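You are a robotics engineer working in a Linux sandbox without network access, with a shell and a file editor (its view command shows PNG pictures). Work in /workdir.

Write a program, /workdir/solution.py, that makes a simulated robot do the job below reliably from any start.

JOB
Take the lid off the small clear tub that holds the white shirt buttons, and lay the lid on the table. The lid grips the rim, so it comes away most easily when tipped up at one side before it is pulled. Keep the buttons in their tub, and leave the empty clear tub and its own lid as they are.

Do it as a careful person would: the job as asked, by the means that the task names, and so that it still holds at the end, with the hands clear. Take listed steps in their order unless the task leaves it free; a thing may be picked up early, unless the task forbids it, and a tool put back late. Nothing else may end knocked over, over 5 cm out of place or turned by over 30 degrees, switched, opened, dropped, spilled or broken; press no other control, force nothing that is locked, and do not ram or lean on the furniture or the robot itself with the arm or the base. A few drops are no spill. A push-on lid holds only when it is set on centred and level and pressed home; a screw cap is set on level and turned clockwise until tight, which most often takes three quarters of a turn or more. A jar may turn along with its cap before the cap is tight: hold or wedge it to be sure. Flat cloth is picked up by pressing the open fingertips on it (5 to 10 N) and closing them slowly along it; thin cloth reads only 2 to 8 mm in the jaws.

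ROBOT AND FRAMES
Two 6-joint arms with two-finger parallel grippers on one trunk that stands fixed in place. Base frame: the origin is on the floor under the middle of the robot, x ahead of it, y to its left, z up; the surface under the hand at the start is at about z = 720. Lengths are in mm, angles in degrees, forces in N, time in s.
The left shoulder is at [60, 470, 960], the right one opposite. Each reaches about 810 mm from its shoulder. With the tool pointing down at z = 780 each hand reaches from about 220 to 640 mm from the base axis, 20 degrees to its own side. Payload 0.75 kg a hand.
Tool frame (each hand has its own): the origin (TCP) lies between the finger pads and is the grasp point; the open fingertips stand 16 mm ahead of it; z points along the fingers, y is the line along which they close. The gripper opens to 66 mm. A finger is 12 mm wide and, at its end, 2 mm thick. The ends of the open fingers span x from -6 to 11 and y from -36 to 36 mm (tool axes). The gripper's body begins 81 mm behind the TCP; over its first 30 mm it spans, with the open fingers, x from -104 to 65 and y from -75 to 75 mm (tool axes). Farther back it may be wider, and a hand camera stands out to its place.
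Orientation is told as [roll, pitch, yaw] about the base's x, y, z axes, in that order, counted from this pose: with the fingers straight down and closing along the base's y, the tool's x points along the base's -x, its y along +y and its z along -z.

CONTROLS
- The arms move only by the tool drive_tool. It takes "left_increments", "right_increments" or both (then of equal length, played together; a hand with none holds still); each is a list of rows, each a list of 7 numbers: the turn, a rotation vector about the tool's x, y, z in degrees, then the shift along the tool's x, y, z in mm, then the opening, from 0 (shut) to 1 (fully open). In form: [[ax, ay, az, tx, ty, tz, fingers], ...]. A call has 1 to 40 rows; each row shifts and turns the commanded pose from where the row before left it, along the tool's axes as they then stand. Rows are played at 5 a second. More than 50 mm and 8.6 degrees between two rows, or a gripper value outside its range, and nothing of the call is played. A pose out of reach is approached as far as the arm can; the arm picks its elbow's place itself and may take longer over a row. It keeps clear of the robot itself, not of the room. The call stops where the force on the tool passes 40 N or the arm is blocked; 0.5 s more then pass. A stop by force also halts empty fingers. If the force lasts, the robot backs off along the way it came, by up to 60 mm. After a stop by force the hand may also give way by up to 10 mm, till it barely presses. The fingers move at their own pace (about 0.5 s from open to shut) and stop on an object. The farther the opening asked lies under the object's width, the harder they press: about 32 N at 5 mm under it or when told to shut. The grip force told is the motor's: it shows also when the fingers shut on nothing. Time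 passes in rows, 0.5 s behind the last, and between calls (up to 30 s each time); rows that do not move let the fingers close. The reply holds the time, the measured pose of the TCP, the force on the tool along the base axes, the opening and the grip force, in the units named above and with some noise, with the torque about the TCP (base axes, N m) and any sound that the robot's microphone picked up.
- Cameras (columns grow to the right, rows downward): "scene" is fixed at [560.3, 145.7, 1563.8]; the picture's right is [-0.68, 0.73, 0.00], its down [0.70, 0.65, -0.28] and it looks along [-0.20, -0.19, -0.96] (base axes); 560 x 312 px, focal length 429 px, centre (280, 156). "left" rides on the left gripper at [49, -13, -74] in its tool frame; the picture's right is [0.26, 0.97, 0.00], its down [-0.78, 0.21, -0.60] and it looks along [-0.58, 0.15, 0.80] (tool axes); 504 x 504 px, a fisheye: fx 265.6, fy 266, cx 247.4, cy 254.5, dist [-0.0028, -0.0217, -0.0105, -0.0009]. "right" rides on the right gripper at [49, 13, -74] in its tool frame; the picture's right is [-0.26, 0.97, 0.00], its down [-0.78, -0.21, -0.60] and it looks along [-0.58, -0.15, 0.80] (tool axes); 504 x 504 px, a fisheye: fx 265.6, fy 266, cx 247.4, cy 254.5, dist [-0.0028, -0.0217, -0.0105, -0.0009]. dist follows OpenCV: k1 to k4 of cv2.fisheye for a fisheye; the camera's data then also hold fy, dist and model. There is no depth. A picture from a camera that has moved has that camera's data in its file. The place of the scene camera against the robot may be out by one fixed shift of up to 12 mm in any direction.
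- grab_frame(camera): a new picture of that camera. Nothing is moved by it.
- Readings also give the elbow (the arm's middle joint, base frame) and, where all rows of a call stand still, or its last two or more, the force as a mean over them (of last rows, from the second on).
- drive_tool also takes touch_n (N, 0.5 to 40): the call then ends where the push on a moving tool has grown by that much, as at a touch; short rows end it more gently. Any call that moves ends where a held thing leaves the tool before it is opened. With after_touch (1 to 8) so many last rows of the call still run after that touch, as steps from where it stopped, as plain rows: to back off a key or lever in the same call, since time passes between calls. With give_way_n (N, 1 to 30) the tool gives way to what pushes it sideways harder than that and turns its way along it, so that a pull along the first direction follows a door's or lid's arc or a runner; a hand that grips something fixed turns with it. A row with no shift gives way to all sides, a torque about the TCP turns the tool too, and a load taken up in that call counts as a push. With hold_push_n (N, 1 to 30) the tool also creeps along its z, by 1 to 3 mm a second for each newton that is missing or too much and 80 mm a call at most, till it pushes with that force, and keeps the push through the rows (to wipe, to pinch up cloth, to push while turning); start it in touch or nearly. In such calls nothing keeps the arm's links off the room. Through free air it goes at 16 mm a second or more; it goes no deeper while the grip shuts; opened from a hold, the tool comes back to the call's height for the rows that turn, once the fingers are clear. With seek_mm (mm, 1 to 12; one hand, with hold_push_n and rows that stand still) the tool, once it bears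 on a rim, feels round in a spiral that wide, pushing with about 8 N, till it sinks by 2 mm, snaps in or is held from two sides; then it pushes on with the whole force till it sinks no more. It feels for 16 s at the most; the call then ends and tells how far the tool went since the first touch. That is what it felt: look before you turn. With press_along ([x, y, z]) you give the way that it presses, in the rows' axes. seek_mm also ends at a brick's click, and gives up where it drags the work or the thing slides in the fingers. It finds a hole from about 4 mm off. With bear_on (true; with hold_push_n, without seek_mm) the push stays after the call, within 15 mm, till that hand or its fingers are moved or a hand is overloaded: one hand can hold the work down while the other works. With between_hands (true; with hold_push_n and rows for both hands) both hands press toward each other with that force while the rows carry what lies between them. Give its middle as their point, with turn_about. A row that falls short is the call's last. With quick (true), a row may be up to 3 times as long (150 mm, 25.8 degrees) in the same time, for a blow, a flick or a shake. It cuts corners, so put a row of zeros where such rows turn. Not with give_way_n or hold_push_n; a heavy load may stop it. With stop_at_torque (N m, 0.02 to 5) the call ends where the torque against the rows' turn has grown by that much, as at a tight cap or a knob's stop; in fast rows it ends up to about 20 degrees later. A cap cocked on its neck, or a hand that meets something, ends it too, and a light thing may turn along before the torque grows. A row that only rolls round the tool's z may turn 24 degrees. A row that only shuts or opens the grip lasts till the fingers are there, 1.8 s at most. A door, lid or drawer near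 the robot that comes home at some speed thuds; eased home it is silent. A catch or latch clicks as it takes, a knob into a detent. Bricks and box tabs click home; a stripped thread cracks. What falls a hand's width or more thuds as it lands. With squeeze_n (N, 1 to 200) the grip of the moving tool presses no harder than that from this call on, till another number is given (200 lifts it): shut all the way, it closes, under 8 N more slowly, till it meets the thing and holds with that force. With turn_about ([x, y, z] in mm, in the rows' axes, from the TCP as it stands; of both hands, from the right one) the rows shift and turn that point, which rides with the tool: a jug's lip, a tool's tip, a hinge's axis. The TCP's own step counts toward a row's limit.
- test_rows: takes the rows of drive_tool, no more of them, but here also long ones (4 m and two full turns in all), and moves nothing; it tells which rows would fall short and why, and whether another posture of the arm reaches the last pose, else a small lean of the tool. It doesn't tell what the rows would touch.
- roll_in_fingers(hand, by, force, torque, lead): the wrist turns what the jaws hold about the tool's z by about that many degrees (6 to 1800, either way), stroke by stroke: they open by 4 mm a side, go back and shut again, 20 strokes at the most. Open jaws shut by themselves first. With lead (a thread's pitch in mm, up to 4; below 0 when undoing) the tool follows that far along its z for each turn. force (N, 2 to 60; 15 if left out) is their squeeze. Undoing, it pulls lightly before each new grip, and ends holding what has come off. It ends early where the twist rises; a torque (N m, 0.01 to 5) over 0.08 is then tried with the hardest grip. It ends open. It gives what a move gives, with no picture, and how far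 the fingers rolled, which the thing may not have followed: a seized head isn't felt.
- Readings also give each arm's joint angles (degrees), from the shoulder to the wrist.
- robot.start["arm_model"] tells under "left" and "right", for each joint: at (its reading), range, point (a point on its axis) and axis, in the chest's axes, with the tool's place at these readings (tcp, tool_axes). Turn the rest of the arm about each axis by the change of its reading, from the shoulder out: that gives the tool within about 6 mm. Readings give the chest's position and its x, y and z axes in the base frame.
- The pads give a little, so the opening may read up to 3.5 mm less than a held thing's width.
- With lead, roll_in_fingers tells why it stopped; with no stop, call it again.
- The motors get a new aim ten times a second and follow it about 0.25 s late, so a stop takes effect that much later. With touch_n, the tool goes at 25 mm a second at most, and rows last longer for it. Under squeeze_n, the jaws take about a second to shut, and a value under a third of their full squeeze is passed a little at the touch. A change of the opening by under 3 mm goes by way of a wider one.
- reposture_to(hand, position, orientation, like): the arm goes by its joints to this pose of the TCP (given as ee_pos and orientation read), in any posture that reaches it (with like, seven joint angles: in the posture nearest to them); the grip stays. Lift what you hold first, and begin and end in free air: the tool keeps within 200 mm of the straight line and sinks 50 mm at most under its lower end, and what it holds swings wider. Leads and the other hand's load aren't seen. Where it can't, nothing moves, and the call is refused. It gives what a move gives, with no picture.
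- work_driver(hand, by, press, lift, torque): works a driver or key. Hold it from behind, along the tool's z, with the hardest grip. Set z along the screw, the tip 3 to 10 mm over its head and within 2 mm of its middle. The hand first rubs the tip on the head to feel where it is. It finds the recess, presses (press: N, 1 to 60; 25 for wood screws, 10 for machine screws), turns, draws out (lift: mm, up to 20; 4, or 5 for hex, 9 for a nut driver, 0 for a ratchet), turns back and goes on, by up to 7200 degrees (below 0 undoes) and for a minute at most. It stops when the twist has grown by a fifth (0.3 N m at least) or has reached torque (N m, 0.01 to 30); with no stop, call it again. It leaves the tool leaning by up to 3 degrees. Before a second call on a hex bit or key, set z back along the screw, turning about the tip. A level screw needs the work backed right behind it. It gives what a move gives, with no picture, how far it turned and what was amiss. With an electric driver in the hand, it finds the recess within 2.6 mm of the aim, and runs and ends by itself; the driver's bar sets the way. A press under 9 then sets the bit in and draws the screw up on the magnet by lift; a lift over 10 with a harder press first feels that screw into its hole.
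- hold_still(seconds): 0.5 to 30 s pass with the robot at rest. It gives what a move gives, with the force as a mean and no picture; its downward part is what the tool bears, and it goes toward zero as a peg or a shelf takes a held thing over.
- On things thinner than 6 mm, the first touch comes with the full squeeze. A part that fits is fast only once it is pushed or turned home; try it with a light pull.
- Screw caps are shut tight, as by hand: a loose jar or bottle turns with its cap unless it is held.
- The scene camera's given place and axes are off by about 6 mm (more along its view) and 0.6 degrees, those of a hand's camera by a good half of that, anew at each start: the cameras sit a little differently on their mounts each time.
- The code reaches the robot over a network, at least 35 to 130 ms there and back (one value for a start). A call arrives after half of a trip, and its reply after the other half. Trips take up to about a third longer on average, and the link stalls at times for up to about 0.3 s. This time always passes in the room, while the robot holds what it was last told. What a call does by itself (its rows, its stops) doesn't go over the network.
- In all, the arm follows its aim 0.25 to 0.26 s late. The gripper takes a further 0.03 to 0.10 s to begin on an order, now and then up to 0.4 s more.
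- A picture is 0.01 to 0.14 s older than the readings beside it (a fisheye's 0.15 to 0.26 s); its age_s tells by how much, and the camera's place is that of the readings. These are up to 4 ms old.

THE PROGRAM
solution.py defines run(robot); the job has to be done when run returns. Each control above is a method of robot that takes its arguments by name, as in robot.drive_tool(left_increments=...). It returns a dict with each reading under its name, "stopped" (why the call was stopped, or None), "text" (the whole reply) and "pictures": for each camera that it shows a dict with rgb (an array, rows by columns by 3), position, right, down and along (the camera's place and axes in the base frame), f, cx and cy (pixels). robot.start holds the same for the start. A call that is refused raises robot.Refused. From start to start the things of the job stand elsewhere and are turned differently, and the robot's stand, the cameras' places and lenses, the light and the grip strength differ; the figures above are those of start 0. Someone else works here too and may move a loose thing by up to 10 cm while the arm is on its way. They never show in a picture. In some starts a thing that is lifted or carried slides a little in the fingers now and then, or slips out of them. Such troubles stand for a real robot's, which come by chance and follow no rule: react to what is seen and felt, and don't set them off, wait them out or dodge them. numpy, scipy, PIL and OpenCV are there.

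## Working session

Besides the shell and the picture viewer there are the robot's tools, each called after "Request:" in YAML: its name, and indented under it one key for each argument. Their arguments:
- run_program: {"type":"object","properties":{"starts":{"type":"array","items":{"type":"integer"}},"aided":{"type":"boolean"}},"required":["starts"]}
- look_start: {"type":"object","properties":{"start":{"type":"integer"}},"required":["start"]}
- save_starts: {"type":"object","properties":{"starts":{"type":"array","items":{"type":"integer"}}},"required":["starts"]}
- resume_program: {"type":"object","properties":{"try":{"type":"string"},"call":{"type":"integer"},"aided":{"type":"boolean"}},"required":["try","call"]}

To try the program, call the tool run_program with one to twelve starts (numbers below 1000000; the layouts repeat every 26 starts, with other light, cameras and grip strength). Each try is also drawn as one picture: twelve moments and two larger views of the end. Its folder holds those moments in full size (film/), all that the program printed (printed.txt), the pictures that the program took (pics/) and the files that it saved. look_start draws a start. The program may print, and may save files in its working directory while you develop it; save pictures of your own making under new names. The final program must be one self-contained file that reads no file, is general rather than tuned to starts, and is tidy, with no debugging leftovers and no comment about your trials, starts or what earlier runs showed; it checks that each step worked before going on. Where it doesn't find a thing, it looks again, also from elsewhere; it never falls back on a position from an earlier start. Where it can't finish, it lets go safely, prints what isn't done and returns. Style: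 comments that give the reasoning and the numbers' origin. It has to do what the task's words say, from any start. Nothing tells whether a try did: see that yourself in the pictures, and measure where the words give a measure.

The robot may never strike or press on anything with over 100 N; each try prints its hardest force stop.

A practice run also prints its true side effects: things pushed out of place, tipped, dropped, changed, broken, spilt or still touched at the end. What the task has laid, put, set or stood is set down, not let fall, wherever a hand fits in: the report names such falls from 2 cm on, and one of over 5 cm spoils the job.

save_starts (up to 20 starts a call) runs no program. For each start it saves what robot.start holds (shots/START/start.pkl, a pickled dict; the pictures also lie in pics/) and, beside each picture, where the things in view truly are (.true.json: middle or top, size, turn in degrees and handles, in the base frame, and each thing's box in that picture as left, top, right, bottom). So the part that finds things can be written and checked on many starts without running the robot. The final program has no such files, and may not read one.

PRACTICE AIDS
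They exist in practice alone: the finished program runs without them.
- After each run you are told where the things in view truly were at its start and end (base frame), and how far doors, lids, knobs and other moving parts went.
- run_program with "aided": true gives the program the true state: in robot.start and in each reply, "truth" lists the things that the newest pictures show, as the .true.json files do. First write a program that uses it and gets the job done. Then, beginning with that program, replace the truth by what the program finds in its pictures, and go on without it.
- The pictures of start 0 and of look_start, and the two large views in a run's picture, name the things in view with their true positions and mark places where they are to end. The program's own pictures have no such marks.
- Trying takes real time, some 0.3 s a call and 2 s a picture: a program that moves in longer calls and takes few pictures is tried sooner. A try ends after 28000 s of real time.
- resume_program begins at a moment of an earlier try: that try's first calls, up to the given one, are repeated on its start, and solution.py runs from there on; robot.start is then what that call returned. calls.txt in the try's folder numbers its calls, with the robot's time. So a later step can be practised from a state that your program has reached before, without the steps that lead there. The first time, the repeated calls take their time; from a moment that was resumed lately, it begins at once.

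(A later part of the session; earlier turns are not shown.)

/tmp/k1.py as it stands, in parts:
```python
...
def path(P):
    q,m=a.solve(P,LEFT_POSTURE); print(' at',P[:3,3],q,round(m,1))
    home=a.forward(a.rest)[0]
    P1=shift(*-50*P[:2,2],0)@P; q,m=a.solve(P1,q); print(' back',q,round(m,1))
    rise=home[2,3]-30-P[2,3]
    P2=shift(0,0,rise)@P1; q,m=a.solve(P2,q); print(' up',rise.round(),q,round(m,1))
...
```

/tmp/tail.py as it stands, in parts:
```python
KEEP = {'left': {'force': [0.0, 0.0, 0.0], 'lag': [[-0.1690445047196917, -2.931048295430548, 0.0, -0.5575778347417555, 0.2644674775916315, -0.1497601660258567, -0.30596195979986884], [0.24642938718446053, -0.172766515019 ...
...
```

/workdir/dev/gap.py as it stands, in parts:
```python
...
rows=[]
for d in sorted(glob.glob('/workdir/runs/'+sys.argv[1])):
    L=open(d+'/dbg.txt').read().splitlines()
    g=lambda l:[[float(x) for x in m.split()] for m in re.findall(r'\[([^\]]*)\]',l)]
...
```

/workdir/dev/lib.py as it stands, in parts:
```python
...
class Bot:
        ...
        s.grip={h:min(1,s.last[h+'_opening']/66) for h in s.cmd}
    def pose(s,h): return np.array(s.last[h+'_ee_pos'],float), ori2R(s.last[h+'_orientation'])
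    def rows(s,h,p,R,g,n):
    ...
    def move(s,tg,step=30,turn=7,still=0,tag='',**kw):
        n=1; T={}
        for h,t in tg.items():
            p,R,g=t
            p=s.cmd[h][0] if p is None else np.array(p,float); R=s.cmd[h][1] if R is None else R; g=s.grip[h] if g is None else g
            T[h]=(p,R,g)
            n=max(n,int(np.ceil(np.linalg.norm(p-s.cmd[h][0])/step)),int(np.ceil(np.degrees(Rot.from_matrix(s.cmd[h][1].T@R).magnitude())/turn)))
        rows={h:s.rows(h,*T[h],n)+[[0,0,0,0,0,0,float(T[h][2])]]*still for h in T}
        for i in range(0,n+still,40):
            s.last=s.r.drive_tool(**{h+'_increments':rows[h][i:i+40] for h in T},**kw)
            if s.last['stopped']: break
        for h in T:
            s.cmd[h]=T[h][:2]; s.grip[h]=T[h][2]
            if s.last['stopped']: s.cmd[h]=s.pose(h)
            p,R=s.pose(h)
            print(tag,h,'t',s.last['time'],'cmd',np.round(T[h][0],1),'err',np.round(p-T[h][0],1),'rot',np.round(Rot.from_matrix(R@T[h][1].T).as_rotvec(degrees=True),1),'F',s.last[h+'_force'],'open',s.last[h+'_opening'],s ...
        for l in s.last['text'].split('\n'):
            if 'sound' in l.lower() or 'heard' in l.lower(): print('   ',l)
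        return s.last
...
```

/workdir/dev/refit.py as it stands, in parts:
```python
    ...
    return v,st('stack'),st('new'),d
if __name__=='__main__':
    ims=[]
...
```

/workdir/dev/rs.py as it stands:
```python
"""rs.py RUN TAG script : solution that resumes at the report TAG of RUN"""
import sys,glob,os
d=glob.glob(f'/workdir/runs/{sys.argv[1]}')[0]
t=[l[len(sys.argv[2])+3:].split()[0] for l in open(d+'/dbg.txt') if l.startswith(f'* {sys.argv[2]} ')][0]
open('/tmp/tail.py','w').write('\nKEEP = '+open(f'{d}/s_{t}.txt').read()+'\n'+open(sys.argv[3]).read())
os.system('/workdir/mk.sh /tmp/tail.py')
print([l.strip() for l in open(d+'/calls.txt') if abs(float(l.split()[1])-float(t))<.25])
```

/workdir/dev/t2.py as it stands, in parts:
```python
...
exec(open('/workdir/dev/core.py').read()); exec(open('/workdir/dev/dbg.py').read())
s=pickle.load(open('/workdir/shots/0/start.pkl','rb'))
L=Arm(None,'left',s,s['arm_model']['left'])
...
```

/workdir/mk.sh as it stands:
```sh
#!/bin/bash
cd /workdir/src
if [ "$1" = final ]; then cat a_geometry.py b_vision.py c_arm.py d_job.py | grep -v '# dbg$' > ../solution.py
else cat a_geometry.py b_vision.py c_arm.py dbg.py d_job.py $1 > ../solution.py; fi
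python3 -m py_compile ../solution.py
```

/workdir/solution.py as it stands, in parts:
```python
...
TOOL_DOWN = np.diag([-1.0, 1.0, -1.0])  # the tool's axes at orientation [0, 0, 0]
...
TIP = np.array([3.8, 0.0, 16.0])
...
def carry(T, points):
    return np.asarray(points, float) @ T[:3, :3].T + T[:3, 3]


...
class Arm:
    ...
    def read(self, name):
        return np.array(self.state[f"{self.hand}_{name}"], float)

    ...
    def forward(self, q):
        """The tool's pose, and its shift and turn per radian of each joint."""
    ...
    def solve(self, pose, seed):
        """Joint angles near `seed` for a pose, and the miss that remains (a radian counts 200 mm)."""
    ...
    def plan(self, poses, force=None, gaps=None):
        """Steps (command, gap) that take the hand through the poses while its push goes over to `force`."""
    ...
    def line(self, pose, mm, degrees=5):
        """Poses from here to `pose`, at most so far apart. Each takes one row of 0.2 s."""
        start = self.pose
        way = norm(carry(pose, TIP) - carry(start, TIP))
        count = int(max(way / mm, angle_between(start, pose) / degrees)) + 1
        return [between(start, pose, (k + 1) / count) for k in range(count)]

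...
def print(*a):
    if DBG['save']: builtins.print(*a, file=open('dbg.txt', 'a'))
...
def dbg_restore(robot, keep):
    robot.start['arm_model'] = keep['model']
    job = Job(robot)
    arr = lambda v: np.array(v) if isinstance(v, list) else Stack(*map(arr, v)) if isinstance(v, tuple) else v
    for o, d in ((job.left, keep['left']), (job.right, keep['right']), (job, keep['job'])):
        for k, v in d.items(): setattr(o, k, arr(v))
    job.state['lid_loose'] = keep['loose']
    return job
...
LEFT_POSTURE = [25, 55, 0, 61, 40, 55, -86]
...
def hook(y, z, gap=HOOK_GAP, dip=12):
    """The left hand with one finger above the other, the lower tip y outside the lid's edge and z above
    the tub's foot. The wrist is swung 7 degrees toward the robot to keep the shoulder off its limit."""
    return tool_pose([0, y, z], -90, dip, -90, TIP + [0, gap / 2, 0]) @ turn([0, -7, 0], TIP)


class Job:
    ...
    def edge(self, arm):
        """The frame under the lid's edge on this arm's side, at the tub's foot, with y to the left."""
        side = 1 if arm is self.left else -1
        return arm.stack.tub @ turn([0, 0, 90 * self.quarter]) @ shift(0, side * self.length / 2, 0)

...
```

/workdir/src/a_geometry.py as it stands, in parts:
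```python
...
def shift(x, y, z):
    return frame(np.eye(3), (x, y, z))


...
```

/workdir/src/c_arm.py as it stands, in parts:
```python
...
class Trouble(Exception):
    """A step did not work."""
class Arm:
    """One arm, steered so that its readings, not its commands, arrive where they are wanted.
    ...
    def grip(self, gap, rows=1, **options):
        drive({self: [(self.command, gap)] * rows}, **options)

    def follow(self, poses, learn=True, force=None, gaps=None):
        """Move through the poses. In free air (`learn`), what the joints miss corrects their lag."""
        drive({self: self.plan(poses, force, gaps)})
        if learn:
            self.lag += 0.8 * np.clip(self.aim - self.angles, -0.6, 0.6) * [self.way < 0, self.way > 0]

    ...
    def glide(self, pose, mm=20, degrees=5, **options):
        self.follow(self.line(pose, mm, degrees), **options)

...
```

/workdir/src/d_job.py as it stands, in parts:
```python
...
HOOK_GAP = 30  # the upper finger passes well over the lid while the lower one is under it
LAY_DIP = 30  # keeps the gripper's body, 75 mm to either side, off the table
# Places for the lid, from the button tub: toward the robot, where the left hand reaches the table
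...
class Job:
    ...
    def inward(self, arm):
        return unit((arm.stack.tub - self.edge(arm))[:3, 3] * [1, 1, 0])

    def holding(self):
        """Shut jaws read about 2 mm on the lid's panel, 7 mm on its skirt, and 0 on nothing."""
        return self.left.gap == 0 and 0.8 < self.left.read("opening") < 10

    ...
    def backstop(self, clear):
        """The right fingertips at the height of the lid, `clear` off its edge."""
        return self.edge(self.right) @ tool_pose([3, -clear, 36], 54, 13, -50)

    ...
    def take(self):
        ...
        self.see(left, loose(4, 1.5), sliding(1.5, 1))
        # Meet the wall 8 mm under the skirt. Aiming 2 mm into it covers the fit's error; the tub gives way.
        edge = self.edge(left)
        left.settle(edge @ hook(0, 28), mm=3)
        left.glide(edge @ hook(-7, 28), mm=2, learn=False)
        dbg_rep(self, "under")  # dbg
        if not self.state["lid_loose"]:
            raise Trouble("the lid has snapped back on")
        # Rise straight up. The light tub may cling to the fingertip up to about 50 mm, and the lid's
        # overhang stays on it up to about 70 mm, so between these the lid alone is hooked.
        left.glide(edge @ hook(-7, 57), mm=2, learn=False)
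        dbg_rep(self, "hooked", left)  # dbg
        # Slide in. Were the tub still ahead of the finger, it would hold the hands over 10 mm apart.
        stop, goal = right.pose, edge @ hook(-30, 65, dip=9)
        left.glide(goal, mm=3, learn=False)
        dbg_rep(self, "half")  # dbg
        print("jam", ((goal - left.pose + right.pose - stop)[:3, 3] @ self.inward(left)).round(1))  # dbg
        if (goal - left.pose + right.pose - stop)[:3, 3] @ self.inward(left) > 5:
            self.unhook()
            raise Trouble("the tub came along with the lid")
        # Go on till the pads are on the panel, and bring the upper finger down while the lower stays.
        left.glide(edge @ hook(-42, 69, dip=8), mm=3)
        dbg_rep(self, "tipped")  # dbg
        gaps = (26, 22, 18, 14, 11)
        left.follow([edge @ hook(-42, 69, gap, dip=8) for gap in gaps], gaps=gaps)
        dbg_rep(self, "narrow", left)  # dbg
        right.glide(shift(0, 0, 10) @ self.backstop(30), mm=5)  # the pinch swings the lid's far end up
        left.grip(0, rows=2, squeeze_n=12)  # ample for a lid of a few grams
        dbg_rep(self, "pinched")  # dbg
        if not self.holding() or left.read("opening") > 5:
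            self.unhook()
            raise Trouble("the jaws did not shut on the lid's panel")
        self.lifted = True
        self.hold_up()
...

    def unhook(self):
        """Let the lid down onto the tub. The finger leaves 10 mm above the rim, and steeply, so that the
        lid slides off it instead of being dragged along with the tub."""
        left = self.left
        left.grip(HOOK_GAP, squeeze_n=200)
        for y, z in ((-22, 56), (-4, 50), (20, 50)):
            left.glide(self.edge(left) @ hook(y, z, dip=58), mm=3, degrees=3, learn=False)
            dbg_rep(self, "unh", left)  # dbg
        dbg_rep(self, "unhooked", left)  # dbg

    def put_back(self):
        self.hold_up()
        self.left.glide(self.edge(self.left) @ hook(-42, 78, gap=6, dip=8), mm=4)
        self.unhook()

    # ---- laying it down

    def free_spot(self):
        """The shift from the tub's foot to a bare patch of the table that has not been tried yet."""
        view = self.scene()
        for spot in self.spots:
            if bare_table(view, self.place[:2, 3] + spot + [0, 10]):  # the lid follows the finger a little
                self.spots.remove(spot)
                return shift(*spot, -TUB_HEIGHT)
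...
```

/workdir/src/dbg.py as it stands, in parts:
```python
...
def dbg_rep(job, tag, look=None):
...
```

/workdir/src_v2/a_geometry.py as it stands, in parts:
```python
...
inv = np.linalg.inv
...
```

```bash
cd /workdir && ./mk.sh && cat > dev/k2.py <<'E'
import sys,pickle; sys.path.insert(0,'/workdir')
import solution as S, numpy as np
from solution import *
import builtins; print=builtins.print
def load(run,tag):
    d='/workdir/runs/'+run
    t=[l[len(tag)+3:].split()[0] for l in open(d+'/dbg.txt') if l.startswith(f'* {tag} ')][0]
    keep=eval(open(f'{d}/s_{t}.txt').read())
    class R: start=pickle.load(open('/workdir/shots/0/start.pkl','rb'))
    return dbg_restore(R,keep)
def put(job,arm,P,posture):
    q=arm.solve(P,posture)[0]
    job.state[arm.hand+'_joint angles']=q; job.state[arm.hand+'_ee_pos']=P[:3,3]
    job.state[arm.hand+'_orientation']=Rot.from_matrix(P[:3,:3]@TOOL_DOWN).as_euler('xyz',degrees=True)
    return q
if __name__=='__main__':
  for run in ('036_start153','036_start160','033_start144'):
    job=load(run,'under'); a=job.left; e=job.edge(a)
    q=put(job,a,e@hook(-6.6,26.5),LEFT_POSTURE)
    print(run,q,a.lag.round(2).tolist())
    poses=a.line(e@hook(-7,57),2)
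    print('  dq',(a.solve(poses[-1],q)[0]-q).round(2).tolist(), 'half',(a.solve(poses[len(poses)//2],q)[0]-q).round(2).tolist())
    print('  cmd y',np.array([carry(inv(e)@c,TIP)[1] for c,g in a.plan(poses)]))
    for y in (-9,-11):
        poses=a.line(e@hook(y,57),2)
        print('  dq',y,(a.solve(poses[-1],q)[0]-q).round(2).tolist(), 'half',(a.solve(poses[len(poses)//2],q)[0]-q).round(2).tolist())
        print('  cmd y',np.array([carry(inv(e)@c,TIP)[1] for c,g in a.plan(poses)]))
    T,sh,tu=a.forward(q); print('  dy/deg',(sh@e[:3,1]*np.pi/180))
E
python3 dev/k2.py
```

```text
036_start153 [ 14.8  62.3   0.   70.6  93.5  69.9 -43. ] [[-0.17, -2.93, 0.0, -0.56, 0.26, -0.15, -0.31], [0.25, -0.17, 0.0, 0.09, 0.38, 0.41, -0.25]]
  dq [-0.01, -4.36, 0.0, 2.19, -0.8, -0.11, 2.3] half [-0.0, -2.49, 0.0, 1.32, -0.43, -0.06, 1.24]
  cmd y [-14.  -14.  -14.  -14.  -14.  -14.1 -14.1 -14.1 -14.1 -14.1 -14.1 -14.1 -14.1 -14.1 -14.2 -14.2 -14.2]
  dq -9 [0.21, -4.31, 0.0, 2.06, -0.68, -0.28, 2.38] half [0.12, -2.46, 0.0, 1.25, -0.36, -0.16, 1.28]
  cmd y [-14.  -14.2 -14.3 -14.4 -14.2 -14.3 -14.5 -14.6 -14.7 -14.9 -15.  -15.1 -15.3 -15.4 -15.5 -15.7 -15.8]
  dq -11 [0.43, -4.25, 0.0, 1.93, -0.57, -0.45, 2.45] half [0.24, -2.43, 0.0, 1.17, -0.29, -0.25, 1.32]
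  cmd y [-14.  -14.3 -14.2 -14.4 -14.7 -15.  -15.2 -15.5 -15.7 -16.  -16.3 -16.5 -16.8 -17.  -17.3 -17.6 -17.8]
  dy/deg [-9.2  0.6  0.8 -0.2 -0.8  0. ]
036_start160 [ 14.   59.8   0.   75.4 102.5  67.3 -45.5] [[-0.17, -2.88, 0.0, -0.66, 0.27, -0.07, -0.58], [0.13, -0.12, 0.0, -0.01, 0.44, 0.39, -0.11]]
  dq [-0.24, -4.35, 0.0, 2.01, -1.15, -0.31, 2.52] half [-0.14, -2.48, 0.0, 1.21, -0.62, -0.17, 1.36]
  cmd y [-15.4 -15.4 -15.3 -12.4 -12.4 -12.4 -12.4 -12.4 -12.4 -12.4 -12.4 -12.4 -12.4 -12.4 -12.4 -12.4 -12.4]
  dq -9 [-0.02, -4.28, 0.0, 1.81, -1.04, -0.49, 2.63] half [-0.01, -2.44, 0.0, 1.1, -0.56, -0.27, 1.42]
  cmd y [-15.4 -15.5 -15.6 -15.8 -15.9 -16.  -16.1 -16.2 -16.4 -16.5 -16.6 -16.7 -16.8 -17.  -17.1 -17.2 -17.3]
  dq -11 [0.19, -4.2, 0.0, 1.6, -0.94, -0.68, 2.73] half [0.11, -2.4, 0.0, 0.98, -0.5, -0.37, 1.48]
  cmd y [-15.4 -15.6 -15.9 -16.1 -16.1 -16.4 -16.6 -16.9 -17.1 -17.4 -17.6 -17.9 -18.1 -18.4 -18.6 -18.8 -19.1]
  dy/deg [-8.7  1.5  1.7 -0.2 -0.8  0. ]
033_start144 [ 13.4  61.4   0.   72.3 100.6  69.2 -44.4] [[-0.09, -2.99, 0.0, -0.47, 0.18, 0.15, -0.36], [0.15, -0.3, 0.0, 0.4, 0.8, 0.42, -0.23]]
  dq [-0.26, -4.4, 0.0, 2.25, -1.0, -0.19, 2.3] half [-0.15, -2.51, 0.0, 1.35, -0.54, -0.1, 1.24]
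  cmd y [-13.9 -13.9 -13.9 -13.  -12.9 -12.9 -12.9 -12.9 -12.9 -12.9 -12.9 -12.9 -12.9 -12.9 -12.9 -12.9 -12.9]
  dq -9 [-0.05, -4.34, 0.0, 2.07, -0.89, -0.37, 2.4] half [-0.03, -2.48, 0.0, 1.25, -0.48, -0.2, 1.29]
  cmd y [-13.9 -14.1 -14.1 -14.2 -14.4 -14.5 -14.6 -14.7 -14.9 -15.  -15.1 -15.2 -15.4 -15.5 -15.6 -14.8 -14.9]
  dq -11 [0.17, -4.28, 0.0, 1.89, -0.78, -0.55, 2.5] half [0.1, -2.44, 0.0, 1.15, -0.42, -0.3, 1.35]
  cmd y [-13.9 -14.2 -14.4 -14.6 -16.1 -16.3 -16.6 -16.8 -17.1 -17.3 -17.6 -17.8 -18.1 -18.3 -18.6 -18.8 -19.1]
  dy/deg [-8.9  1.5  1.5 -0.2 -0.8  0. ]
```

```bash
cd /workdir && python3 - <<'E'
p='src/d_job.py'; s=open(p).read()
old=s[s.index("        # Rise straight up. The light"):s.index('        dbg_rep(self, "hooked"')]
new='''        # The light tub may cling to the rising fingertip up to about 50 mm, and the lid's overhang stays
        # on it up to about 70 mm, so between these the lid alone is hooked. Leaning 2 mm inward from the
        # plumb line keeps the first joint from turning back, which would cost the whole overhang.
        rise = (edge @ hook(-7, 57) - left.pose)[2, 3]
        left.glide(shift(*2 * self.inward(left)[:2], rise) @ left.pose, mm=2, learn=False)
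'''
open(p,'w').write(s.replace(old,new))
E
cat > dev/g2.py <<'E'
def run(robot):
    job = dbg_restore(robot, KEEP); self = job
    left, right = self.left, self.right
    edge = self.edge(left)
    rise = (edge @ hook(-7, 57) - left.pose)[2, 3]
    left.glide(shift(*2 * self.inward(left)[:2], rise) @ left.pose, mm=2, learn=False)
    dbg_rep(self, "hooked", left)
E
python3 dev/rs.py 036_start153 under dev/g2.py
```

```text
['56 100.0 s drive_tool']
```

Request:
resume_program:
  try: "036_start153"
  call: 56
  aided: true

```text
start 153: the program ran to its end; ended at 104 s after 2 calls; force stops 0; side effects: shirt button tub/cap is still touched; picture: runs/039_start153/film.png
truly, at the start (base frame, mm): shirt button tub middle [560.0, 79.0, 782.0], turned 0.0 degrees; white table top [570.0, 165.0, 720.0], turned -90.0 degrees; 12.5 mm flower button middle [505.0, 403.0, 730.0], turned 52.0 degrees; 15 mm domed button middle [485.0, 411.0, 727.0], turned -26.0 degrees; 15 mm domed button middle [499.0, 413.0, 729.0], turned 84.0 degrees; 15 mm flower button middle [495.0, 410.0, 726.0], turned 81.0 degrees; 12.5 mm button middle [508.0, 415.0, 730.0], turned -53.0 degrees; 10 mm button middle [526.0, 405.0, 731.0], turned -140.0 degrees; 15 mm button middle [498.0, 424.0, 730.0], turned 48.0 degrees; 12.5 mm domed button middle [540.0, 405.0, 734.0], turned -161.0 degrees; 10 mm button middle [486.0, 430.0, 728.0], turned -159.0 degrees; 15 mm flower button middle [515.0, 426.0, 730.0], turned 102.0 degrees; 12.5 mm button middle [520.0, 416.0, 728.0], turned -97.0 degrees; 15 mm flower button middle [531.0, 423.0, 731.0], turned -61.0 degrees; 15 mm domed button middle [547.0, 408.0, 732.0], turned 43.0 degrees; mixed button tub middle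 [543.0, 433.0, 745.0], turned -93.0 degrees
truly, at the end (base frame, mm): shirt button tub middle [565.0, 77.0, 782.0], turned -1.0 degrees; white table top [570.0, 165.0, 720.0], turned -90.0 degrees; shirt button tub lid middle [565.0, 75.0, 812.0], turned 2.0 degrees; 11 mm shirt button middle [563.0, 61.0, 766.0], turned 74.0 degrees; 11 mm shirt button middle [550.0, 60.0, 766.0], turned -4.0 degrees; 11 mm shirt button middle [578.0, 58.0, 766.0], turned 41.0 degrees; 11 mm shirt button middle [567.0, 74.0, 766.0], turned 58.0 degrees; 11 mm shirt button middle [568.0, 94.0, 766.0], turned 50.0 degrees; 11 mm shirt button middle [580.0, 76.0, 766.0], turned 41.0 degrees; 11 mm shirt button middle [554.0, 95.0, 766.0], turned -6.0 degrees; 11 mm shirt button middle [553.0, 79.0, 766.0], turned -8.0 degrees; 11 mm shirt button middle [583.0, 90.0, 766.0], turned 81.0 degrees; sorting tub lid middle [590.0, 80.0, 758.0], turned -90.0 degrees; sorting tub middle [590.0, 80.0, 740.0], turned -90.0 degrees; mixed button tub middle [543.0, 433.0, 745.0], turned -93.0 degrees; mixed button tub lid middle [547.0, 437.0, 723.0], turned -93.0 degrees
```

```bash
cd /workdir && python3 - <<'E'
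p='src/d_job.py'; s=open(p).read()
old=s[s.index("    def unhook(self):"):s.index('    # ---- laying it down')]
new='''    def unhook(self):
        """Let the lid down onto the tub. The finger leaves 10 mm above the rim, and steeply, so that the
        lid slides off it instead of being dragged along with the tub."""
        for y, z in ((-22, 56), (-4, 50), (20, 50)):
            self.left.glide(self.edge(self.left) @ hook(y, z, dip=58), mm=3, degrees=3, learn=False)
            dbg_rep(self, "unh", self.left)  # dbg

    def let_go(self):
        """Undo the pinch. The right hand first slides the lid back over the tub, for a skirt that comes
        down inside the rim cannot be hooked again."""
        self.left.follow([self.edge(self.left) @ hook(-42, 69, gap, dip=8) for gap in PINCH_GAPS[::-1]],
                         gaps=PINCH_GAPS[::-1])
        self.right.glide(self.backstop(25), mm=3)
        self.right.glide(self.backstop(1.5), mm=2)
        dbg_rep(self, "slid back", self.left)  # dbg
        self.unhook()

    def put_back(self):
        self.hold_up()
        self.left.glide(self.edge(self.left) @ hook(-42, 72, gap=6, dip=8), mm=4)
        self.let_go()

'''
s=s.replace(old,new)
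s=s.replace('''        gaps = (26, 22, 18, 14, 11)
        left.follow([edge @ hook(-42, 69, gap, dip=8) for gap in gaps], gaps=gaps)
''','''        left.follow([edge @ hook(-42, 69, gap, dip=8) for gap in PINCH_GAPS], gaps=PINCH_GAPS)
''')
s=s.replace('''LAY_DIP = 30''','''PINCH_GAPS = (26, 22, 18, 14, 11)  # in steps of at least 3 mm, since smaller ones go by way of a wider gap
LAY_DIP = 30''')
s=s.replace('''> 5:
            self.unhook()
            raise Trouble("the jaws''','''> 5:
            self.let_go()
            raise Trouble("the jaws''')
open(p,'w').write(s)
E
cat > dev/f3.py <<'E'

# faults: the first pinch is rejected; then the lid is put back after lifting
_lay, _hold = Job.lay, Job.hold_up
F = {'lay': 0, 'hold': 0}
def hold_up(self):
    F['hold'] += 1
    if F['hold'] == 1:
        self.lifted = False; self.let_go(); raise Trouble('test pinch')
    _hold(self)
def lay(self):
    F['lay'] += 1
    if F['lay'] > 1: return _lay(self)
    self.put_back(); raise Trouble('test put back')
Job.lay, Job.hold_up = lay, hold_up
E
./mk.sh ../dev/f3.py
```

```text
(no output)
```

Request:
run_program:
  starts: [150,151,152]
  aided: true

```text
start 150: the program ran to its end; ended at 742 s after 244 calls; force stops 1, the hardest at 40 N; side effects: button black tipped; button orange tipped; button silver tipped; button black tipped; button orange tipped; button white tipped; picture: runs/040_start150/film.png
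truly, at the start (base frame, mm): shirt button tub middle [560.0, 29.0, 782.0], turned 0.0 degrees; white table top [570.0, 115.0, 720.0], turned -90.0 degrees; shirt button tub lid middle [560.0, 29.0, 801.0], turned 0.0 degrees; 11 mm shirt button middle [557.0, 14.0, 766.0], turned 74.0 degrees; 12.5 mm flower button middle [505.0, 353.0, 730.0], turned 52.0 degrees; scale middle [489.0, -310.0, 729.0], turned -87.0 degrees; 15 mm domed button middle [485.0, 361.0, 727.0], turned -26.0 degrees; 15 mm flower button middle [495.0, 360.0, 726.0], turned 81.0 degrees; 15 mm domed button middle [499.0, 363.0, 729.0], turned 84.0 degrees; 12.5 mm button middle [512.0, 355.0, 726.0], turned 176.0 degrees; 12.5 mm button middle [508.0, 365.0, 730.0], turned -53.0 degrees; 10 mm button middle [526.0, 355.0, 731.0], turned -140.0 degrees; 15 mm button middle [498.0, 374.0, 730.0], turned 48.0 degrees; 10 mm button middle [486.0, 380.0, 728.0], turned -159.0 degrees; 12.5 mm domed button middle [540.0, 355.0, 734.0], turned -161.0 degrees; 12.5 mm button middle [524.0, 357.0, 726.0], turned 144.0 degrees
truly, at the end (base frame, mm): shirt button tub middle [565.0, 108.0, 771.0], turned -12.0 degrees; white table top [570.0, 115.0, 720.0], turned -90.0 degrees; shirt button tub lid middle [552.0, 225.0, 723.0], turned 13.0 degrees; 11 mm shirt button middle [562.0, 102.0, 728.0], turned -4.0 degrees; scale middle [489.0, -310.0, 729.0], turned -87.0 degrees; sorting tub lid middle [591.0, 37.0, 758.0], turned -92.0 degrees; scale tare button middle [406.0, -369.0, 739.0], slid to -0.0 (shut 0.0, open 2.0); sorting tub middle [590.0, 36.0, 740.0], turned -92.0 degrees; 15 mm domed button middle [485.0, 432.0, 731.0], turned -43.0 degrees; 15 mm flower button middle [508.0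, 429.0, 732.0], turned 84.0 degrees; 15 mm flower button middle [508.0, 432.0, 736.0], turned -88.0 degrees; 15 mm domed button middle [496.0, 431.0, 729.0], turned 99.0 degrees; 12.5 mm flower button middle [510.0, 429.0, 729.0], turned 35.0 degrees; 10 mm button middle [522.0, 426.0, 729.0], turned -151.0 degrees; 15 mm flower button middle [534.0, 428.0, 736.0], turned -60.0 degrees; 12.5 mm domed button middle [534.0, 427.0, 732.0], turned -153.0 degrees
truly, parts that move: scale tare button slides from 0 (shut) to 2 (open) mm: -0 at the start, -0 to -0 on the way, -0 at the end

start 151: the program ran to its end; ended at 622 s after 242 calls; force stops 0; side effects: sorting tub was pushed out of place; picture: runs/040_start151/film.png
truly, at the start (base frame, mm): shirt button tub middle [560.0, 79.0, 782.0], turned 0.0 degrees; white table top [570.0, 165.0, 720.0], turned -90.0 degrees; scale tare button middle [487.0, -201.0, 739.0], slid to -0.0 (shut 0.0, open 2.0); thread spool middle [420.0, -291.0, 741.0], turned -90.0 degrees; shirt button tub lid middle [560.0, 79.0, 801.0], turned 0.0 degrees; 15 mm domed button middle [486.0, 411.0, 727.0], turned -26.0 degrees; 12.5 mm flower button middle [506.0, 403.0, 730.0], turned 52.0 degrees; thread spool middle [435.0, -351.0, 741.0], turned -90.0 degrees; scale middle [570.0, -141.0, 729.0], turned -87.0 degrees; 15 mm flower button middle [496.0, 410.0, 726.0], turned 81.0 degrees; 15 mm domed button middle [499.0, 412.0, 729.0], turned 84.0 degrees; 12.5 mm button middle [508.0, 415.0, 730.0], turned -54.0 degrees; 15 mm button middle [498.0, 424.0, 730.0], turned 48.0 degrees; 12.5 mm button middle [512.0, 404.0, 726.0], turned 176.0 degrees; 10 mm button middle [486.0, 430.0, 728.0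], turned -159.0 degrees; 10 mm button middle [526.0, 405.0, 731.0], turned -140.0 degrees
truly, at the end (base frame, mm): shirt button tub middle [560.0, 206.0, 782.0], turned -18.0 degrees; white table top [570.0, 165.0, 720.0], turned -90.0 degrees; shirt button tub lid middle [346.0, -24.0, 723.0], turned 162.0 degrees; scale tare button middle [487.0, -201.0, 739.0], slid to -0.0 (shut 0.0, open 2.0); 11 mm shirt button middle [530.0, 189.0, 765.0], turned -17.0 degrees; 11 mm shirt button middle [537.0, 182.0, 766.0], turned -27.0 degrees; thread spool middle [420.0, -291.0, 741.0], turned -90.0 degrees; 11 mm shirt button middle [549.0, 195.0, 766.0], turned 32.0 degrees; 11 mm shirt button middle [561.0, 182.0, 766.0], turned 63.0 degrees; 15 mm domed button middle [486.0, 411.0, 727.0], turned -26.0 degrees; scale middle [570.0, -141.0, 729.0], turned -87.0 degrees; thread spool middle [435.0, -351.0, 741.0], turned -90.0 degrees; 12.5 mm flower button middle [506.0, 403.0, 730.0], turned 52.0 degrees; 15 mm flower button middle [496.0, 410.0, 726.0], turned 81.0 degrees; 15 mm domed button middle [499.0, 412.0, 729.0], turned 84.0 degrees; sorting tub lid middle [597.0, 157.0, 761.0], turned -102.0 degrees
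truly, parts that move: scale tare button slides from 0 (shut) to 2 (open) mm: -0 at the start, -0 to -0 on the way, -0 at the end

start 152: the program ran to its end; ended at 567 s after 317 calls; force stops 0; side effects: shirt button tub tipped; shirt button tipped; shirt button tipped; shirt button tipped; shirt button tipped; shirt button tub broken; picture: runs/040_start152/film.png
truly, at the start (base frame, mm): shirt button tub middle [560.0, 29.0, 782.0], turned 0.0 degrees; white table top [570.0, 115.0, 720.0], turned -90.0 degrees; shirt button tub lid middle [560.0, 29.0, 801.0], turned 0.0 degrees; 12.5 mm flower button middle [506.0, 353.0, 730.0], turned 52.0 degrees; 11 mm shirt button middle [562.0, 47.0, 766.0], turned 50.0 degrees; 15 mm domed button middle [486.0, 361.0, 727.0], turned -26.0 degrees; 11 mm shirt button middle [547.0, 32.0, 766.0], turned -8.0 degrees; 15 mm domed button middle [499.0, 362.0, 729.0], turned 84.0 degrees; 15 mm flower button middle [496.0, 360.0, 726.0], turned 81.0 degrees; 12.5 mm button middle [512.0, 354.0, 726.0], turned 176.0 degrees; 10 mm button middle [526.0, 355.0, 731.0], turned -140.0 degrees; 12.5 mm button middle [508.0, 365.0, 730.0], turned -54.0 degrees; 12.5 mm domed button middle [540.0, 355.0, 734.0], turned -161.0 degrees; 15 mm button middle [498.0, 374.0, 730.0], turned 48.0 degrees; 12.5 mm button middle [535.0, 353.0, 729.0], turned 42.0 degrees; 11 mm shirt button middle [576.0, 44.0, 766.0], turned 82.0 degrees
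truly, at the end (base frame, mm): shirt button tub middle [488.0, 31.0, 756.0], turned -31.0 degrees; white table top [570.0, 115.0, 720.0], turned -90.0 degrees; shirt button tub lid middle [399.0, 88.0, 723.0], turned 153.0 degrees; 11 mm shirt button middle [467.0, 62.0, 722.0], turned 86.0 degrees; 12.5 mm flower button middle [506.0, 353.0, 730.0], turned 52.0 degrees; 15 mm domed button middle [486.0, 361.0, 727.0], turned -26.0 degrees; 11 mm shirt button middle [496.0, 58.0, 725.0], turned 104.0 degrees; 15 mm flower button middle [496.0, 360.0, 726.0], turned 81.0 degrees; 15 mm domed button middle [499.0, 362.0, 729.0], turned 84.0 degrees; 12.5 mm button middle [512.0, 354.0, 726.0], turned 176.0 degrees; 10 mm button middle [526.0, 355.0, 731.0], turned -140.0 degrees; 11 mm shirt button middle [493.0, 45.0, 728.0], turned -124.0 degrees; 12.5 mm button middle [508.0, 365.0, 730.0], turned -54.0 degrees; 11 mm shirt button middle [507.0, 55.0, 725.0], turned -167.0 degrees; 15 mm button middle [498.0, 374.0, 730.0], turned 48.0 degrees; 12.5 mm domed button middle [540.0, 355.0, 734.0], turned -161.0 degrees
```

```bash
cd /workdir && for s in 150 151 152; do echo == $s; grep -v '^fit\|^gap\|^mount' runs/040_start$s/dbg.txt | sed -n '/hooked/,$p' | sed 's/ L \[.*//; s/| S lid.*//' | cut -c1-110 | head -34; done
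```

```text
== 150
* hooked 105.3
      T: tub 563 24 782 y-2 t0 | lid 563 22 810 y-2 t10 | S 590 30 740 y-90 t0 
* half 108.0
jam 0.4
* tipped 109.9
* narrow 111.7
      T: tub 563 24 782 y-2 t0 | lid 564 15 818 y-4 t21 | S 590 30 740 y-90 t0 
* pinched 115.3
* slid back 122.4
      T: tub 563 30 782 y-3 t0 | lid 566 27 819 y-6 t20 | S 590 30 740 y-90 t0 
* unh 127.1
      T: tub 564 31 782 y-3 t0 | lid 564 25 825 y-5 t26 | S 590 30 740 y-90 t0 
* unh 129.4
      T: tub 566 44 782 y-5 t0 | lid 565 40 824 y-5 t25 | S 590 31 740 y-91 t0 
* unh 132.6
      T: tub 570 70 782 y-5 t0 | lid 569 65 824 y-5 t25 | S 590 32 740 y-91 t0 
Setback: test pinch
      T: tub 569 72 782 y-5 t0 | lid 566 61 803 y-2 t4 | S 590 32 740 y-91 t0 
* nudged 188.4
      T: tub 570 80 781 y-4 t5 | lid 566 74 803 y1 t6 | S 590 32 740 y-91 t0 
* blocked 192.5
      T: tub 566 109 771 y-14 t80 | lid 566 165 780 y-59 t114 | S 590 32 740 y-91 t0 
      T: tub 566 109 771 y-14 t80 | lid 566 165 780 y-59 t113 | S 590 32 740 y-91 t0 
      T: tub 566 109 771 y-14 t80 | lid 558 165 781 y-51 t108 | S 590 32 740 y-91 t0 
      T: tub 566 109 771 y-14 t80 | lid 557 165 781 y-51 t108 | S 590 32 740 y-91 t0 
Setback: the left camera does not show the tubs where they should be
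      T: tub 565 108 771 y-12 t80 | lid 552 225 723 y13 t180 | S 590 32 740 y-91 t0 
Setback: the left camera does not show the tubs where they should be
      T: tub 565 108 771 y-12 t80
Setback: the left camera does not show the tubs where they should be
      T: tub 565 108 771 y-12 t80 | lid 552 225 723 y13 t180 | S 590 32 740 y-91 t0 
Setback: the right camera does not show the tubs where they should be
Setback: the left camera does not show the tubs where they should be
      T: tub 565 108 771 y-12 t80
== 151
* hooked 101.5
      T: tub 565 76 789 y2 t10 | lid 566 73 811 y0 t12 | S 590 80 740 y-90 t0 
* half 104.1
jam 14.2
* unh 108.4
      T: tub 567 70 782 y3 t0 | lid 564 63 822 y8 t9 | S 590 80 740 y-90 t0 
* unh 110.5
      T: tub 567 70 782 y3 t0 | lid 566 70 809 y7 t8 | S 590 80 740 y-90 t0 
* unh 113.1
      T: tub 567 71 782 y3 t0 | lid 567 71 803 y5 t2 | S 590 80 740 y-90 t0 
Setback: the tub came along with the lid
      T: tub 567 71 782 y3 t0 | lid 567 71 802 y4 t0 | S 590 80 740 y-90 t0 
* nudged 163.1
      T: tub 567 72 782 y3 t0 | lid 567 72 802 y4 t0 | S 590 80 740 y-90 t0 
* blocked 167.1
      T: tub 567 73 782 y3 t0 | lid 567 73 802 y4 t0 | S 590 80 740 y-90 t0 
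* under 183.7
* hooked 187.5
      T: tub 567 68 782 y4 t0 | lid 567 65 809 y5 t10 | S 590 80 740 y-90 t0 
* half 189.9
jam -0.5
* tipped 191.7
* narrow 193.5
      T: tub 567 68 782 y4 t0 | lid 567 61 817 y4 t20 | S 590 80 740 y-90 t0 
* pinched 196.5
* slid back 203.0
      T: tub 567 74 782 y3 t0 | lid 565 72 820 y3 t21 | S 590 81 740 y-90 t0 
* unh 207.4
      T: tub 570 82 790 y2 t17 | lid 563 70 818 y4 t29 | S 598 99 740 y-97 t0 
* unh 209.5
      T: tub 571 97 789 y2 t17 | lid 564 84 814 y6 t28 | S 599 114 740 y-97 t0 
* unh 212.1
      T: tub 573 121 789 y2 t15 | lid 565 108 816 y6 t27 | S 601 136 740 y-98 t0 
Setback: test pinch
== 152
* hooked 104.3
      T: tub 562 26 782 y-2 t0 | lid 561 21 810 y-4 t11 | S 590 30 740 y-90 t0 
* half 106.6
jam -0.2
* tipped 108.3
* narrow 110.1
      T: tub 562 26 782 y-2 t0 | lid 564 18 819 y-7 t22 | S 590 30 740 y-90 t0 
* pinched 113.1
* slid back 120.6
      T: tub 562 32 782 y-2 t0 | lid 565 28 821 y-5 t23 | S 590 30 740 y-90 t0 
* unh 125.0
      T: tub 562 33 782 y-2 t0 | lid 566 29 819 y-7 t20 | S 590 30 740 y-90 t0 
* unh 127.3
      T: tub 562 35 782 y-2 t0 | lid 567 30 813 y-7 t14 | S 590 31 740 y-90 t0 
* unh 129.9
      T: tub 562 35 782 y-2 t0 | lid 566 31 811 y-6 t12 | S 590 31 740 y-90 t0 
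Setback: test pinch
    >> heard: snap
      T: tub 562 35 782 y-2 t0 | lid 564 32 804 y-7 t3 | S 591 31 740 y-90 t0 
* touch 199.5
* 5N 201.3
* 8N 203.5
* full 205.5
      T: tub 565 39 791 y-3 t7 | lid 568 40 813 y-9 t7 | S 591 31 740 y-90 t0 
* pried 212.1
* off 221.4
Setback: the lid did not come loose
      T: tub 561 35 782 y-4 t0 | lid 570 37 800 y-3 t0 | S 590 31 740 y-90 t0 
* touch 302.6
* 5N 304.4
* 8N 306.8
* full 308.8
      T: tub 563 42 793 y-2 t8 | lid 571 43 811 y-1 t8 | S 590 31 740 y-90 t0 
* pried 315.3
```

```bash
cd /workdir && python3 - <<'E'
p='src/d_job.py'; s=open(p).read()
a=s.index("        # The light tub may cling"); b=s.index('    # ---- laying it down')
new='''        # The light tub mostly drops off the rising fingertip by 50 mm, and the lid's overhang stays on it
        # up to about 70 mm, so between these the lid alone is hooked. The rise is plumb rather than along
        # the fitted tub: were the first joint to turn back, its slack would cost the whole overhang.
        left.glide(shift(0, 0, (edge @ hook(-7, 57) - left.pose)[2, 3]) @ left.pose, mm=2, learn=False)
        dbg_rep(self, "hooked", left)  # dbg
        # Slide in till the pads are on the panel. A tub that is still ahead of the finger holds the hands
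        # over 10 mm apart; otherwise they miss their places by about 2 mm.
        stop = right.pose
        for goal in (edge @ hook(-30, 65, dip=9), edge @ hook(-42, 69, dip=8)):
            left.glide(goal, mm=3, learn=False)
            dbg_rep(self, "slid")  # dbg
            print("jam", ((goal - left.pose + right.pose - stop)[:3, 3] @ self.inward(left)).round(1))  # dbg
            if (goal - left.pose + right.pose - stop)[:3, 3] @ self.inward(left) > 6:
                self.unhook()
                raise Trouble("the tub came along with the lid")
        # Bring the upper finger down while the lower one stays.
        gaps = (26, 22, 18, 14, 11)
        left.follow([edge @ hook(-42, 69, gap, dip=8) for gap in gaps], gaps=gaps)
        dbg_rep(self, "narrow", left)  # dbg
        right.glide(shift(0, 0, 10) @ self.backstop(30), mm=5)  # the pinch swings the lid's far end up
        left.grip(0, rows=2, squeeze_n=12)  # ample for a lid of a few grams
        dbg_rep(self, "pinched")  # dbg
        if not self.holding():
            raise Trouble("the finger missed the lid")
        self.lifted = True
        self.hold_up()
        dbg_rep(self, "lifted")  # dbg

    def hold_up(self):
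        """Hold the lid over the tub, its far end some 25 mm above the rim."""
        pose = self.edge(self.left) @ hook(-42, 95, gap=6, dip=8)
        self.left.glide(shift(0, 0, (pose - self.left.pose)[2, 3]) @ self.left.pose, mm=6)
        self.left.glide(pose)

    def unhook(self):
        """Let tub and lid down. The fingertip leaves 10 mm above the rim, and steeply, so that they slide
        off it instead of being dragged along."""
        for y, z in ((-12, 54), (-4, 50), (20, 50)):
            self.left.glide(self.edge(self.left) @ hook(y, z, dip=58), mm=3, degrees=3, learn=False)
            dbg_rep(self, "unh", self.left)  # dbg

    def put_back(self):
        """Rest the lid loosely on the rim, so far over that the lower finger comes down beside the tub."""
        left, edge = self.left, self.edge(self.left)
        self.hold_up()
        for z in (95, 70):
            left.glide(edge @ hook(2, z, gap=6, dip=8), mm=4)
        left.grip(HOOK_GAP)
        dbg_rep(self, "put", left)  # dbg
        for y in (2, 45):
            left.glide(edge @ hook(y, 26), mm=3, learn=False)
            dbg_rep(self, "put", left)  # dbg

'''
s=s[:a]+new+s[b:]
s=s.replace('''PINCH_GAPS = (26, 22, 18, 14, 11)  # in steps of at least 3 mm, since smaller ones go by way of a wider gap
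''','')
s=s.replace('''self.left.gap == 0 and 0.8 < self.left.read("opening") < 10''','''self.left.gap == 0 and self.left.read("opening") > 0.8''')
open(p,'w').write(s)
E
cat > dev/f3.py <<'E'

# faults: hook with the lid still attached; hook leaning in so that the tub clings; no free table
_find, _unhook, _glide = Job.find, Job.unhook, Arm.glide
F = {'n': 0}
def find(self):
    _find(self); F['n'] += 1
    if F['n'] == 1: self.state['lid_loose'] = True
def unhook(self):
    dbg_rep(self, 'jammed', self.left)
    _unhook(self)
    if F['n'] == 1: self.state['lid_loose'] = False
def glide(self, pose, mm=20, degrees=5, **o):
    if F['n'] == 2 and self.hand == 'left' and mm == 2 and (pose - self.pose)[2, 3] > 20: pose = shift(0, -5, -5) @ pose
    _glide(self, pose, mm, degrees, **o)
def bare_table(view, middle): return False
Job.find, Job.unhook, Arm.glide = find, unhook, glide
E
./mk.sh ../dev/f3.py
```

```text
(no output)
```

Request:
run_program:
  starts: [150,151,152]
  aided: true

```text
start 150: the program ran to its end; ended at 336 s after 193 calls; force stops 0; side effects: none; picture: runs/041_start150/film.png
truly, at the start (base frame, mm): shirt button tub middle [560.0, 29.0, 782.0], turned 0.0 degrees; white table top [570.0, 115.0, 720.0], turned -90.0 degrees; shirt button tub lid middle [560.0, 29.0, 801.0], turned 0.0 degrees; 11 mm shirt button middle [557.0, 14.0, 766.0], turned 74.0 degrees; 12.5 mm flower button middle [505.0, 353.0, 730.0], turned 52.0 degrees; scale middle [489.0, -310.0, 729.0], turned -87.0 degrees; 15 mm domed button middle [485.0, 361.0, 727.0], turned -26.0 degrees; 15 mm flower button middle [495.0, 360.0, 726.0], turned 81.0 degrees; 15 mm domed button middle [499.0, 363.0, 729.0], turned 84.0 degrees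; 12.5 mm button middle [512.0, 355.0, 726.0], turned 176.0 degrees; 12.5 mm button middle [508.0, 365.0, 730.0], turned -53.0 degrees; 10 mm button middle [526.0, 355.0, 731.0], turned -140.0 degrees; 15 mm button middle [498.0, 374.0, 730.0], turned 48.0 degrees; 10 mm button middle [486.0, 380.0, 728.0], turned -159.0 degrees; 12.5 mm domed button middle [540.0, 355.0, 734.0], turned -161.0 degrees; 12.5 mm button middle [524.0, 357.0, 726.0], turned 144.0 degrees
truly, at the end (base frame, mm): shirt button tub middle [547.0, 16.0, 782.0], turned 5.0 degrees; white table top [570.0, 115.0, 720.0], turned -90.0 degrees; 11 mm shirt button middle [533.0, -13.0, 766.0], turned 0.0 degrees; shirt button tub lid middle [556.0, 54.0, 802.0], turned 4.0 degrees; 11 mm shirt button middle [547.0, -10.0, 766.0], turned 78.0 degrees; 11 mm shirt button middle [535.0, 11.0, 766.0], turned -4.0 degrees; 11 mm shirt button middle [563.0, -11.0, 766.0], turned 45.0 degrees; 11 mm shirt button middle [550.0, 7.0, 766.0], turned 61.0 degrees; 11 mm shirt button middle [535.0, 30.0, 766.0], turned -1.0 degrees; 11 mm shirt button middle [563.0, 10.0, 766.0], turned 44.0 degrees; scale middle [489.0, -310.0, 729.0], turned -87.0 degrees; 11 mm shirt button middle [550.0, 30.0, 766.0], turned 54.0 degrees; 15 mm domed button middle [485.0, 361.0, 727.0], turned -26.0 degrees; 15 mm domed button middle [499.0, 363.0, 729.0], turned 84.0 degrees; 11 mm shirt button middle [565.0, 28.0, 766.0], turned 86.0 degrees; 12.5 mm button middle [508.0, 365.0, 730.0], turned -53.0 degrees

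start 151: the program ran to its end; ended at 468 s after 188 calls; force stops 0; side effects: shirt button tub was pushed out of place; picture: runs/041_start151/film.png
truly, at the start (base frame, mm): shirt button tub middle [560.0, 79.0, 782.0], turned 0.0 degrees; white table top [570.0, 165.0, 720.0], turned -90.0 degrees; scale tare button middle [487.0, -201.0, 739.0], slid to -0.0 (shut 0.0, open 2.0); thread spool middle [420.0, -291.0, 741.0], turned -90.0 degrees; shirt button tub lid middle [560.0, 79.0, 801.0], turned 0.0 degrees; 15 mm domed button middle [486.0, 411.0, 727.0], turned -26.0 degrees; 12.5 mm flower button middle [506.0, 403.0, 730.0], turned 52.0 degrees; thread spool middle [435.0, -351.0, 741.0], turned -90.0 degrees; scale middle [570.0, -141.0, 729.0], turned -87.0 degrees; 15 mm flower button middle [496.0, 410.0, 726.0], turned 81.0 degrees; 15 mm domed button middle [499.0, 412.0, 729.0], turned 84.0 degrees; 12.5 mm button middle [508.0, 415.0, 730.0], turned -54.0 degrees; 15 mm button middle [498.0, 424.0, 730.0], turned 48.0 degrees; 12.5 mm button middle [512.0, 404.0, 726.0], turned 176.0 degrees; 10 mm button middle [486.0, 430.0, 728.0], turned -159.0 degrees; 10 mm button middle [526.0, 405.0, 731.0], turned -140.0 degrees
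truly, at the end (base frame, mm): shirt button tub middle [577.0, 4.0, 740.0], turned 27.0 degrees; white table top [570.0, 165.0, 720.0], turned -90.0 degrees; scale tare button middle [487.0, -200.0, 739.0], slid to -0.0 (shut 0.0, open 2.0); thread spool middle [420.0, -291.0, 741.0], turned -90.0 degrees; 15 mm domed button middle [486.0, 411.0, 727.0], turned -26.0 degrees; 12.5 mm flower button middle [506.0, 403.0, 730.0], turned 52.0 degrees; 15 mm flower button middle [496.0, 410.0, 726.0], turned 81.0 degrees; 15 mm domed button middle [499.0, 412.0, 729.0], turned 84.0 degrees; thread spool middle [435.0, -351.0, 741.0], turned -90.0 degrees; scale middle [570.0, -141.0, 729.0], turned -87.0 degrees; 12.5 mm button middle [508.0, 415.0, 730.0], turned -54.0 degrees; 15 mm button middle [498.0, 424.0, 730.0], turned 48.0 degrees; 12.5 mm button middle [512.0, 404.0, 726.0], turned 176.0 degrees; 10 mm button middle [526.0, 405.0, 731.0], turned -140.0 degrees; 12.5 mm button middle [524.0, 407.0, 726.0], turned 144.0 degrees; 12.5 mm button middle [535.0, 403.0, 729.0], turned 42.0 degrees
truly, parts that move: scale tare button slides from 0 (shut) to 2 (open) mm: -0 at the start, -0 to -0 on the way, -0 at the end

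start 152: the program ran to its end; ended at 327 s after 196 calls; force stops 0; side effects: none; picture: runs/041_start152/film.png
truly, at the start (base frame, mm): shirt button tub middle [560.0, 29.0, 782.0], turned 0.0 degrees; white table top [570.0, 115.0, 720.0], turned -90.0 degrees; shirt button tub lid middle [560.0, 29.0, 801.0], turned 0.0 degrees; 12.5 mm flower button middle [506.0, 353.0, 730.0], turned 52.0 degrees; 11 mm shirt button middle [562.0, 47.0, 766.0], turned 50.0 degrees; 15 mm domed button middle [486.0, 361.0, 727.0], turned -26.0 degrees; 11 mm shirt button middle [547.0, 32.0, 766.0], turned -8.0 degrees; 15 mm domed button middle [499.0, 362.0, 729.0], turned 84.0 degrees; 15 mm flower button middle [496.0, 360.0, 726.0], turned 81.0 degrees; 12.5 mm button middle [512.0, 354.0, 726.0], turned 176.0 degrees; 10 mm button middle [526.0, 355.0, 731.0], turned -140.0 degrees; 12.5 mm button middle [508.0, 365.0, 730.0], turned -54.0 degrees; 12.5 mm domed button middle [540.0, 355.0, 734.0], turned -161.0 degrees; 15 mm button middle [498.0, 374.0, 730.0], turned 48.0 degrees; 12.5 mm button middle [535.0, 353.0, 729.0], turned 42.0 degrees; 11 mm shirt button middle [576.0, 44.0, 766.0], turned 82.0 degrees
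truly, at the end (base frame, mm): shirt button tub middle [576.0, 15.0, 782.0], turned -2.0 degrees; white table top [570.0, 115.0, 720.0], turned -90.0 degrees; shirt button tub lid middle [577.0, 61.0, 800.0], turned 1.0 degrees; 12.5 mm flower button middle [506.0, 353.0, 730.0], turned 52.0 degrees; 15 mm domed button middle [486.0, 361.0, 727.0], turned -26.0 degrees; 15 mm domed button middle [499.0, 362.0, 729.0], turned 84.0 degrees; 12.5 mm button middle [512.0, 354.0, 726.0], turned 176.0 degrees; 10 mm button middle [526.0, 355.0, 731.0], turned -140.0 degrees; 12.5 mm button middle [508.0, 365.0, 730.0], turned -54.0 degrees; scale middle [390.0, -310.0, 729.0], turned -87.0 degrees; 15 mm button middle [498.0, 374.0, 730.0], turned 48.0 degrees; 12.5 mm domed button middle [540.0, 355.0, 734.0], turned -161.0 degrees; 12.5 mm button middle [535.0, 353.0, 729.0], turned 42.0 degrees; 12.5 mm button middle [524.0, 357.0, 726.0], turned 144.0 degrees; 12.5 mm flower button middle [535.0, 353.0, 726.0], turned 172.0 degrees; 12.5 mm button middle [520.0, 366.0, 728.0], turned -97.0 degrees
```

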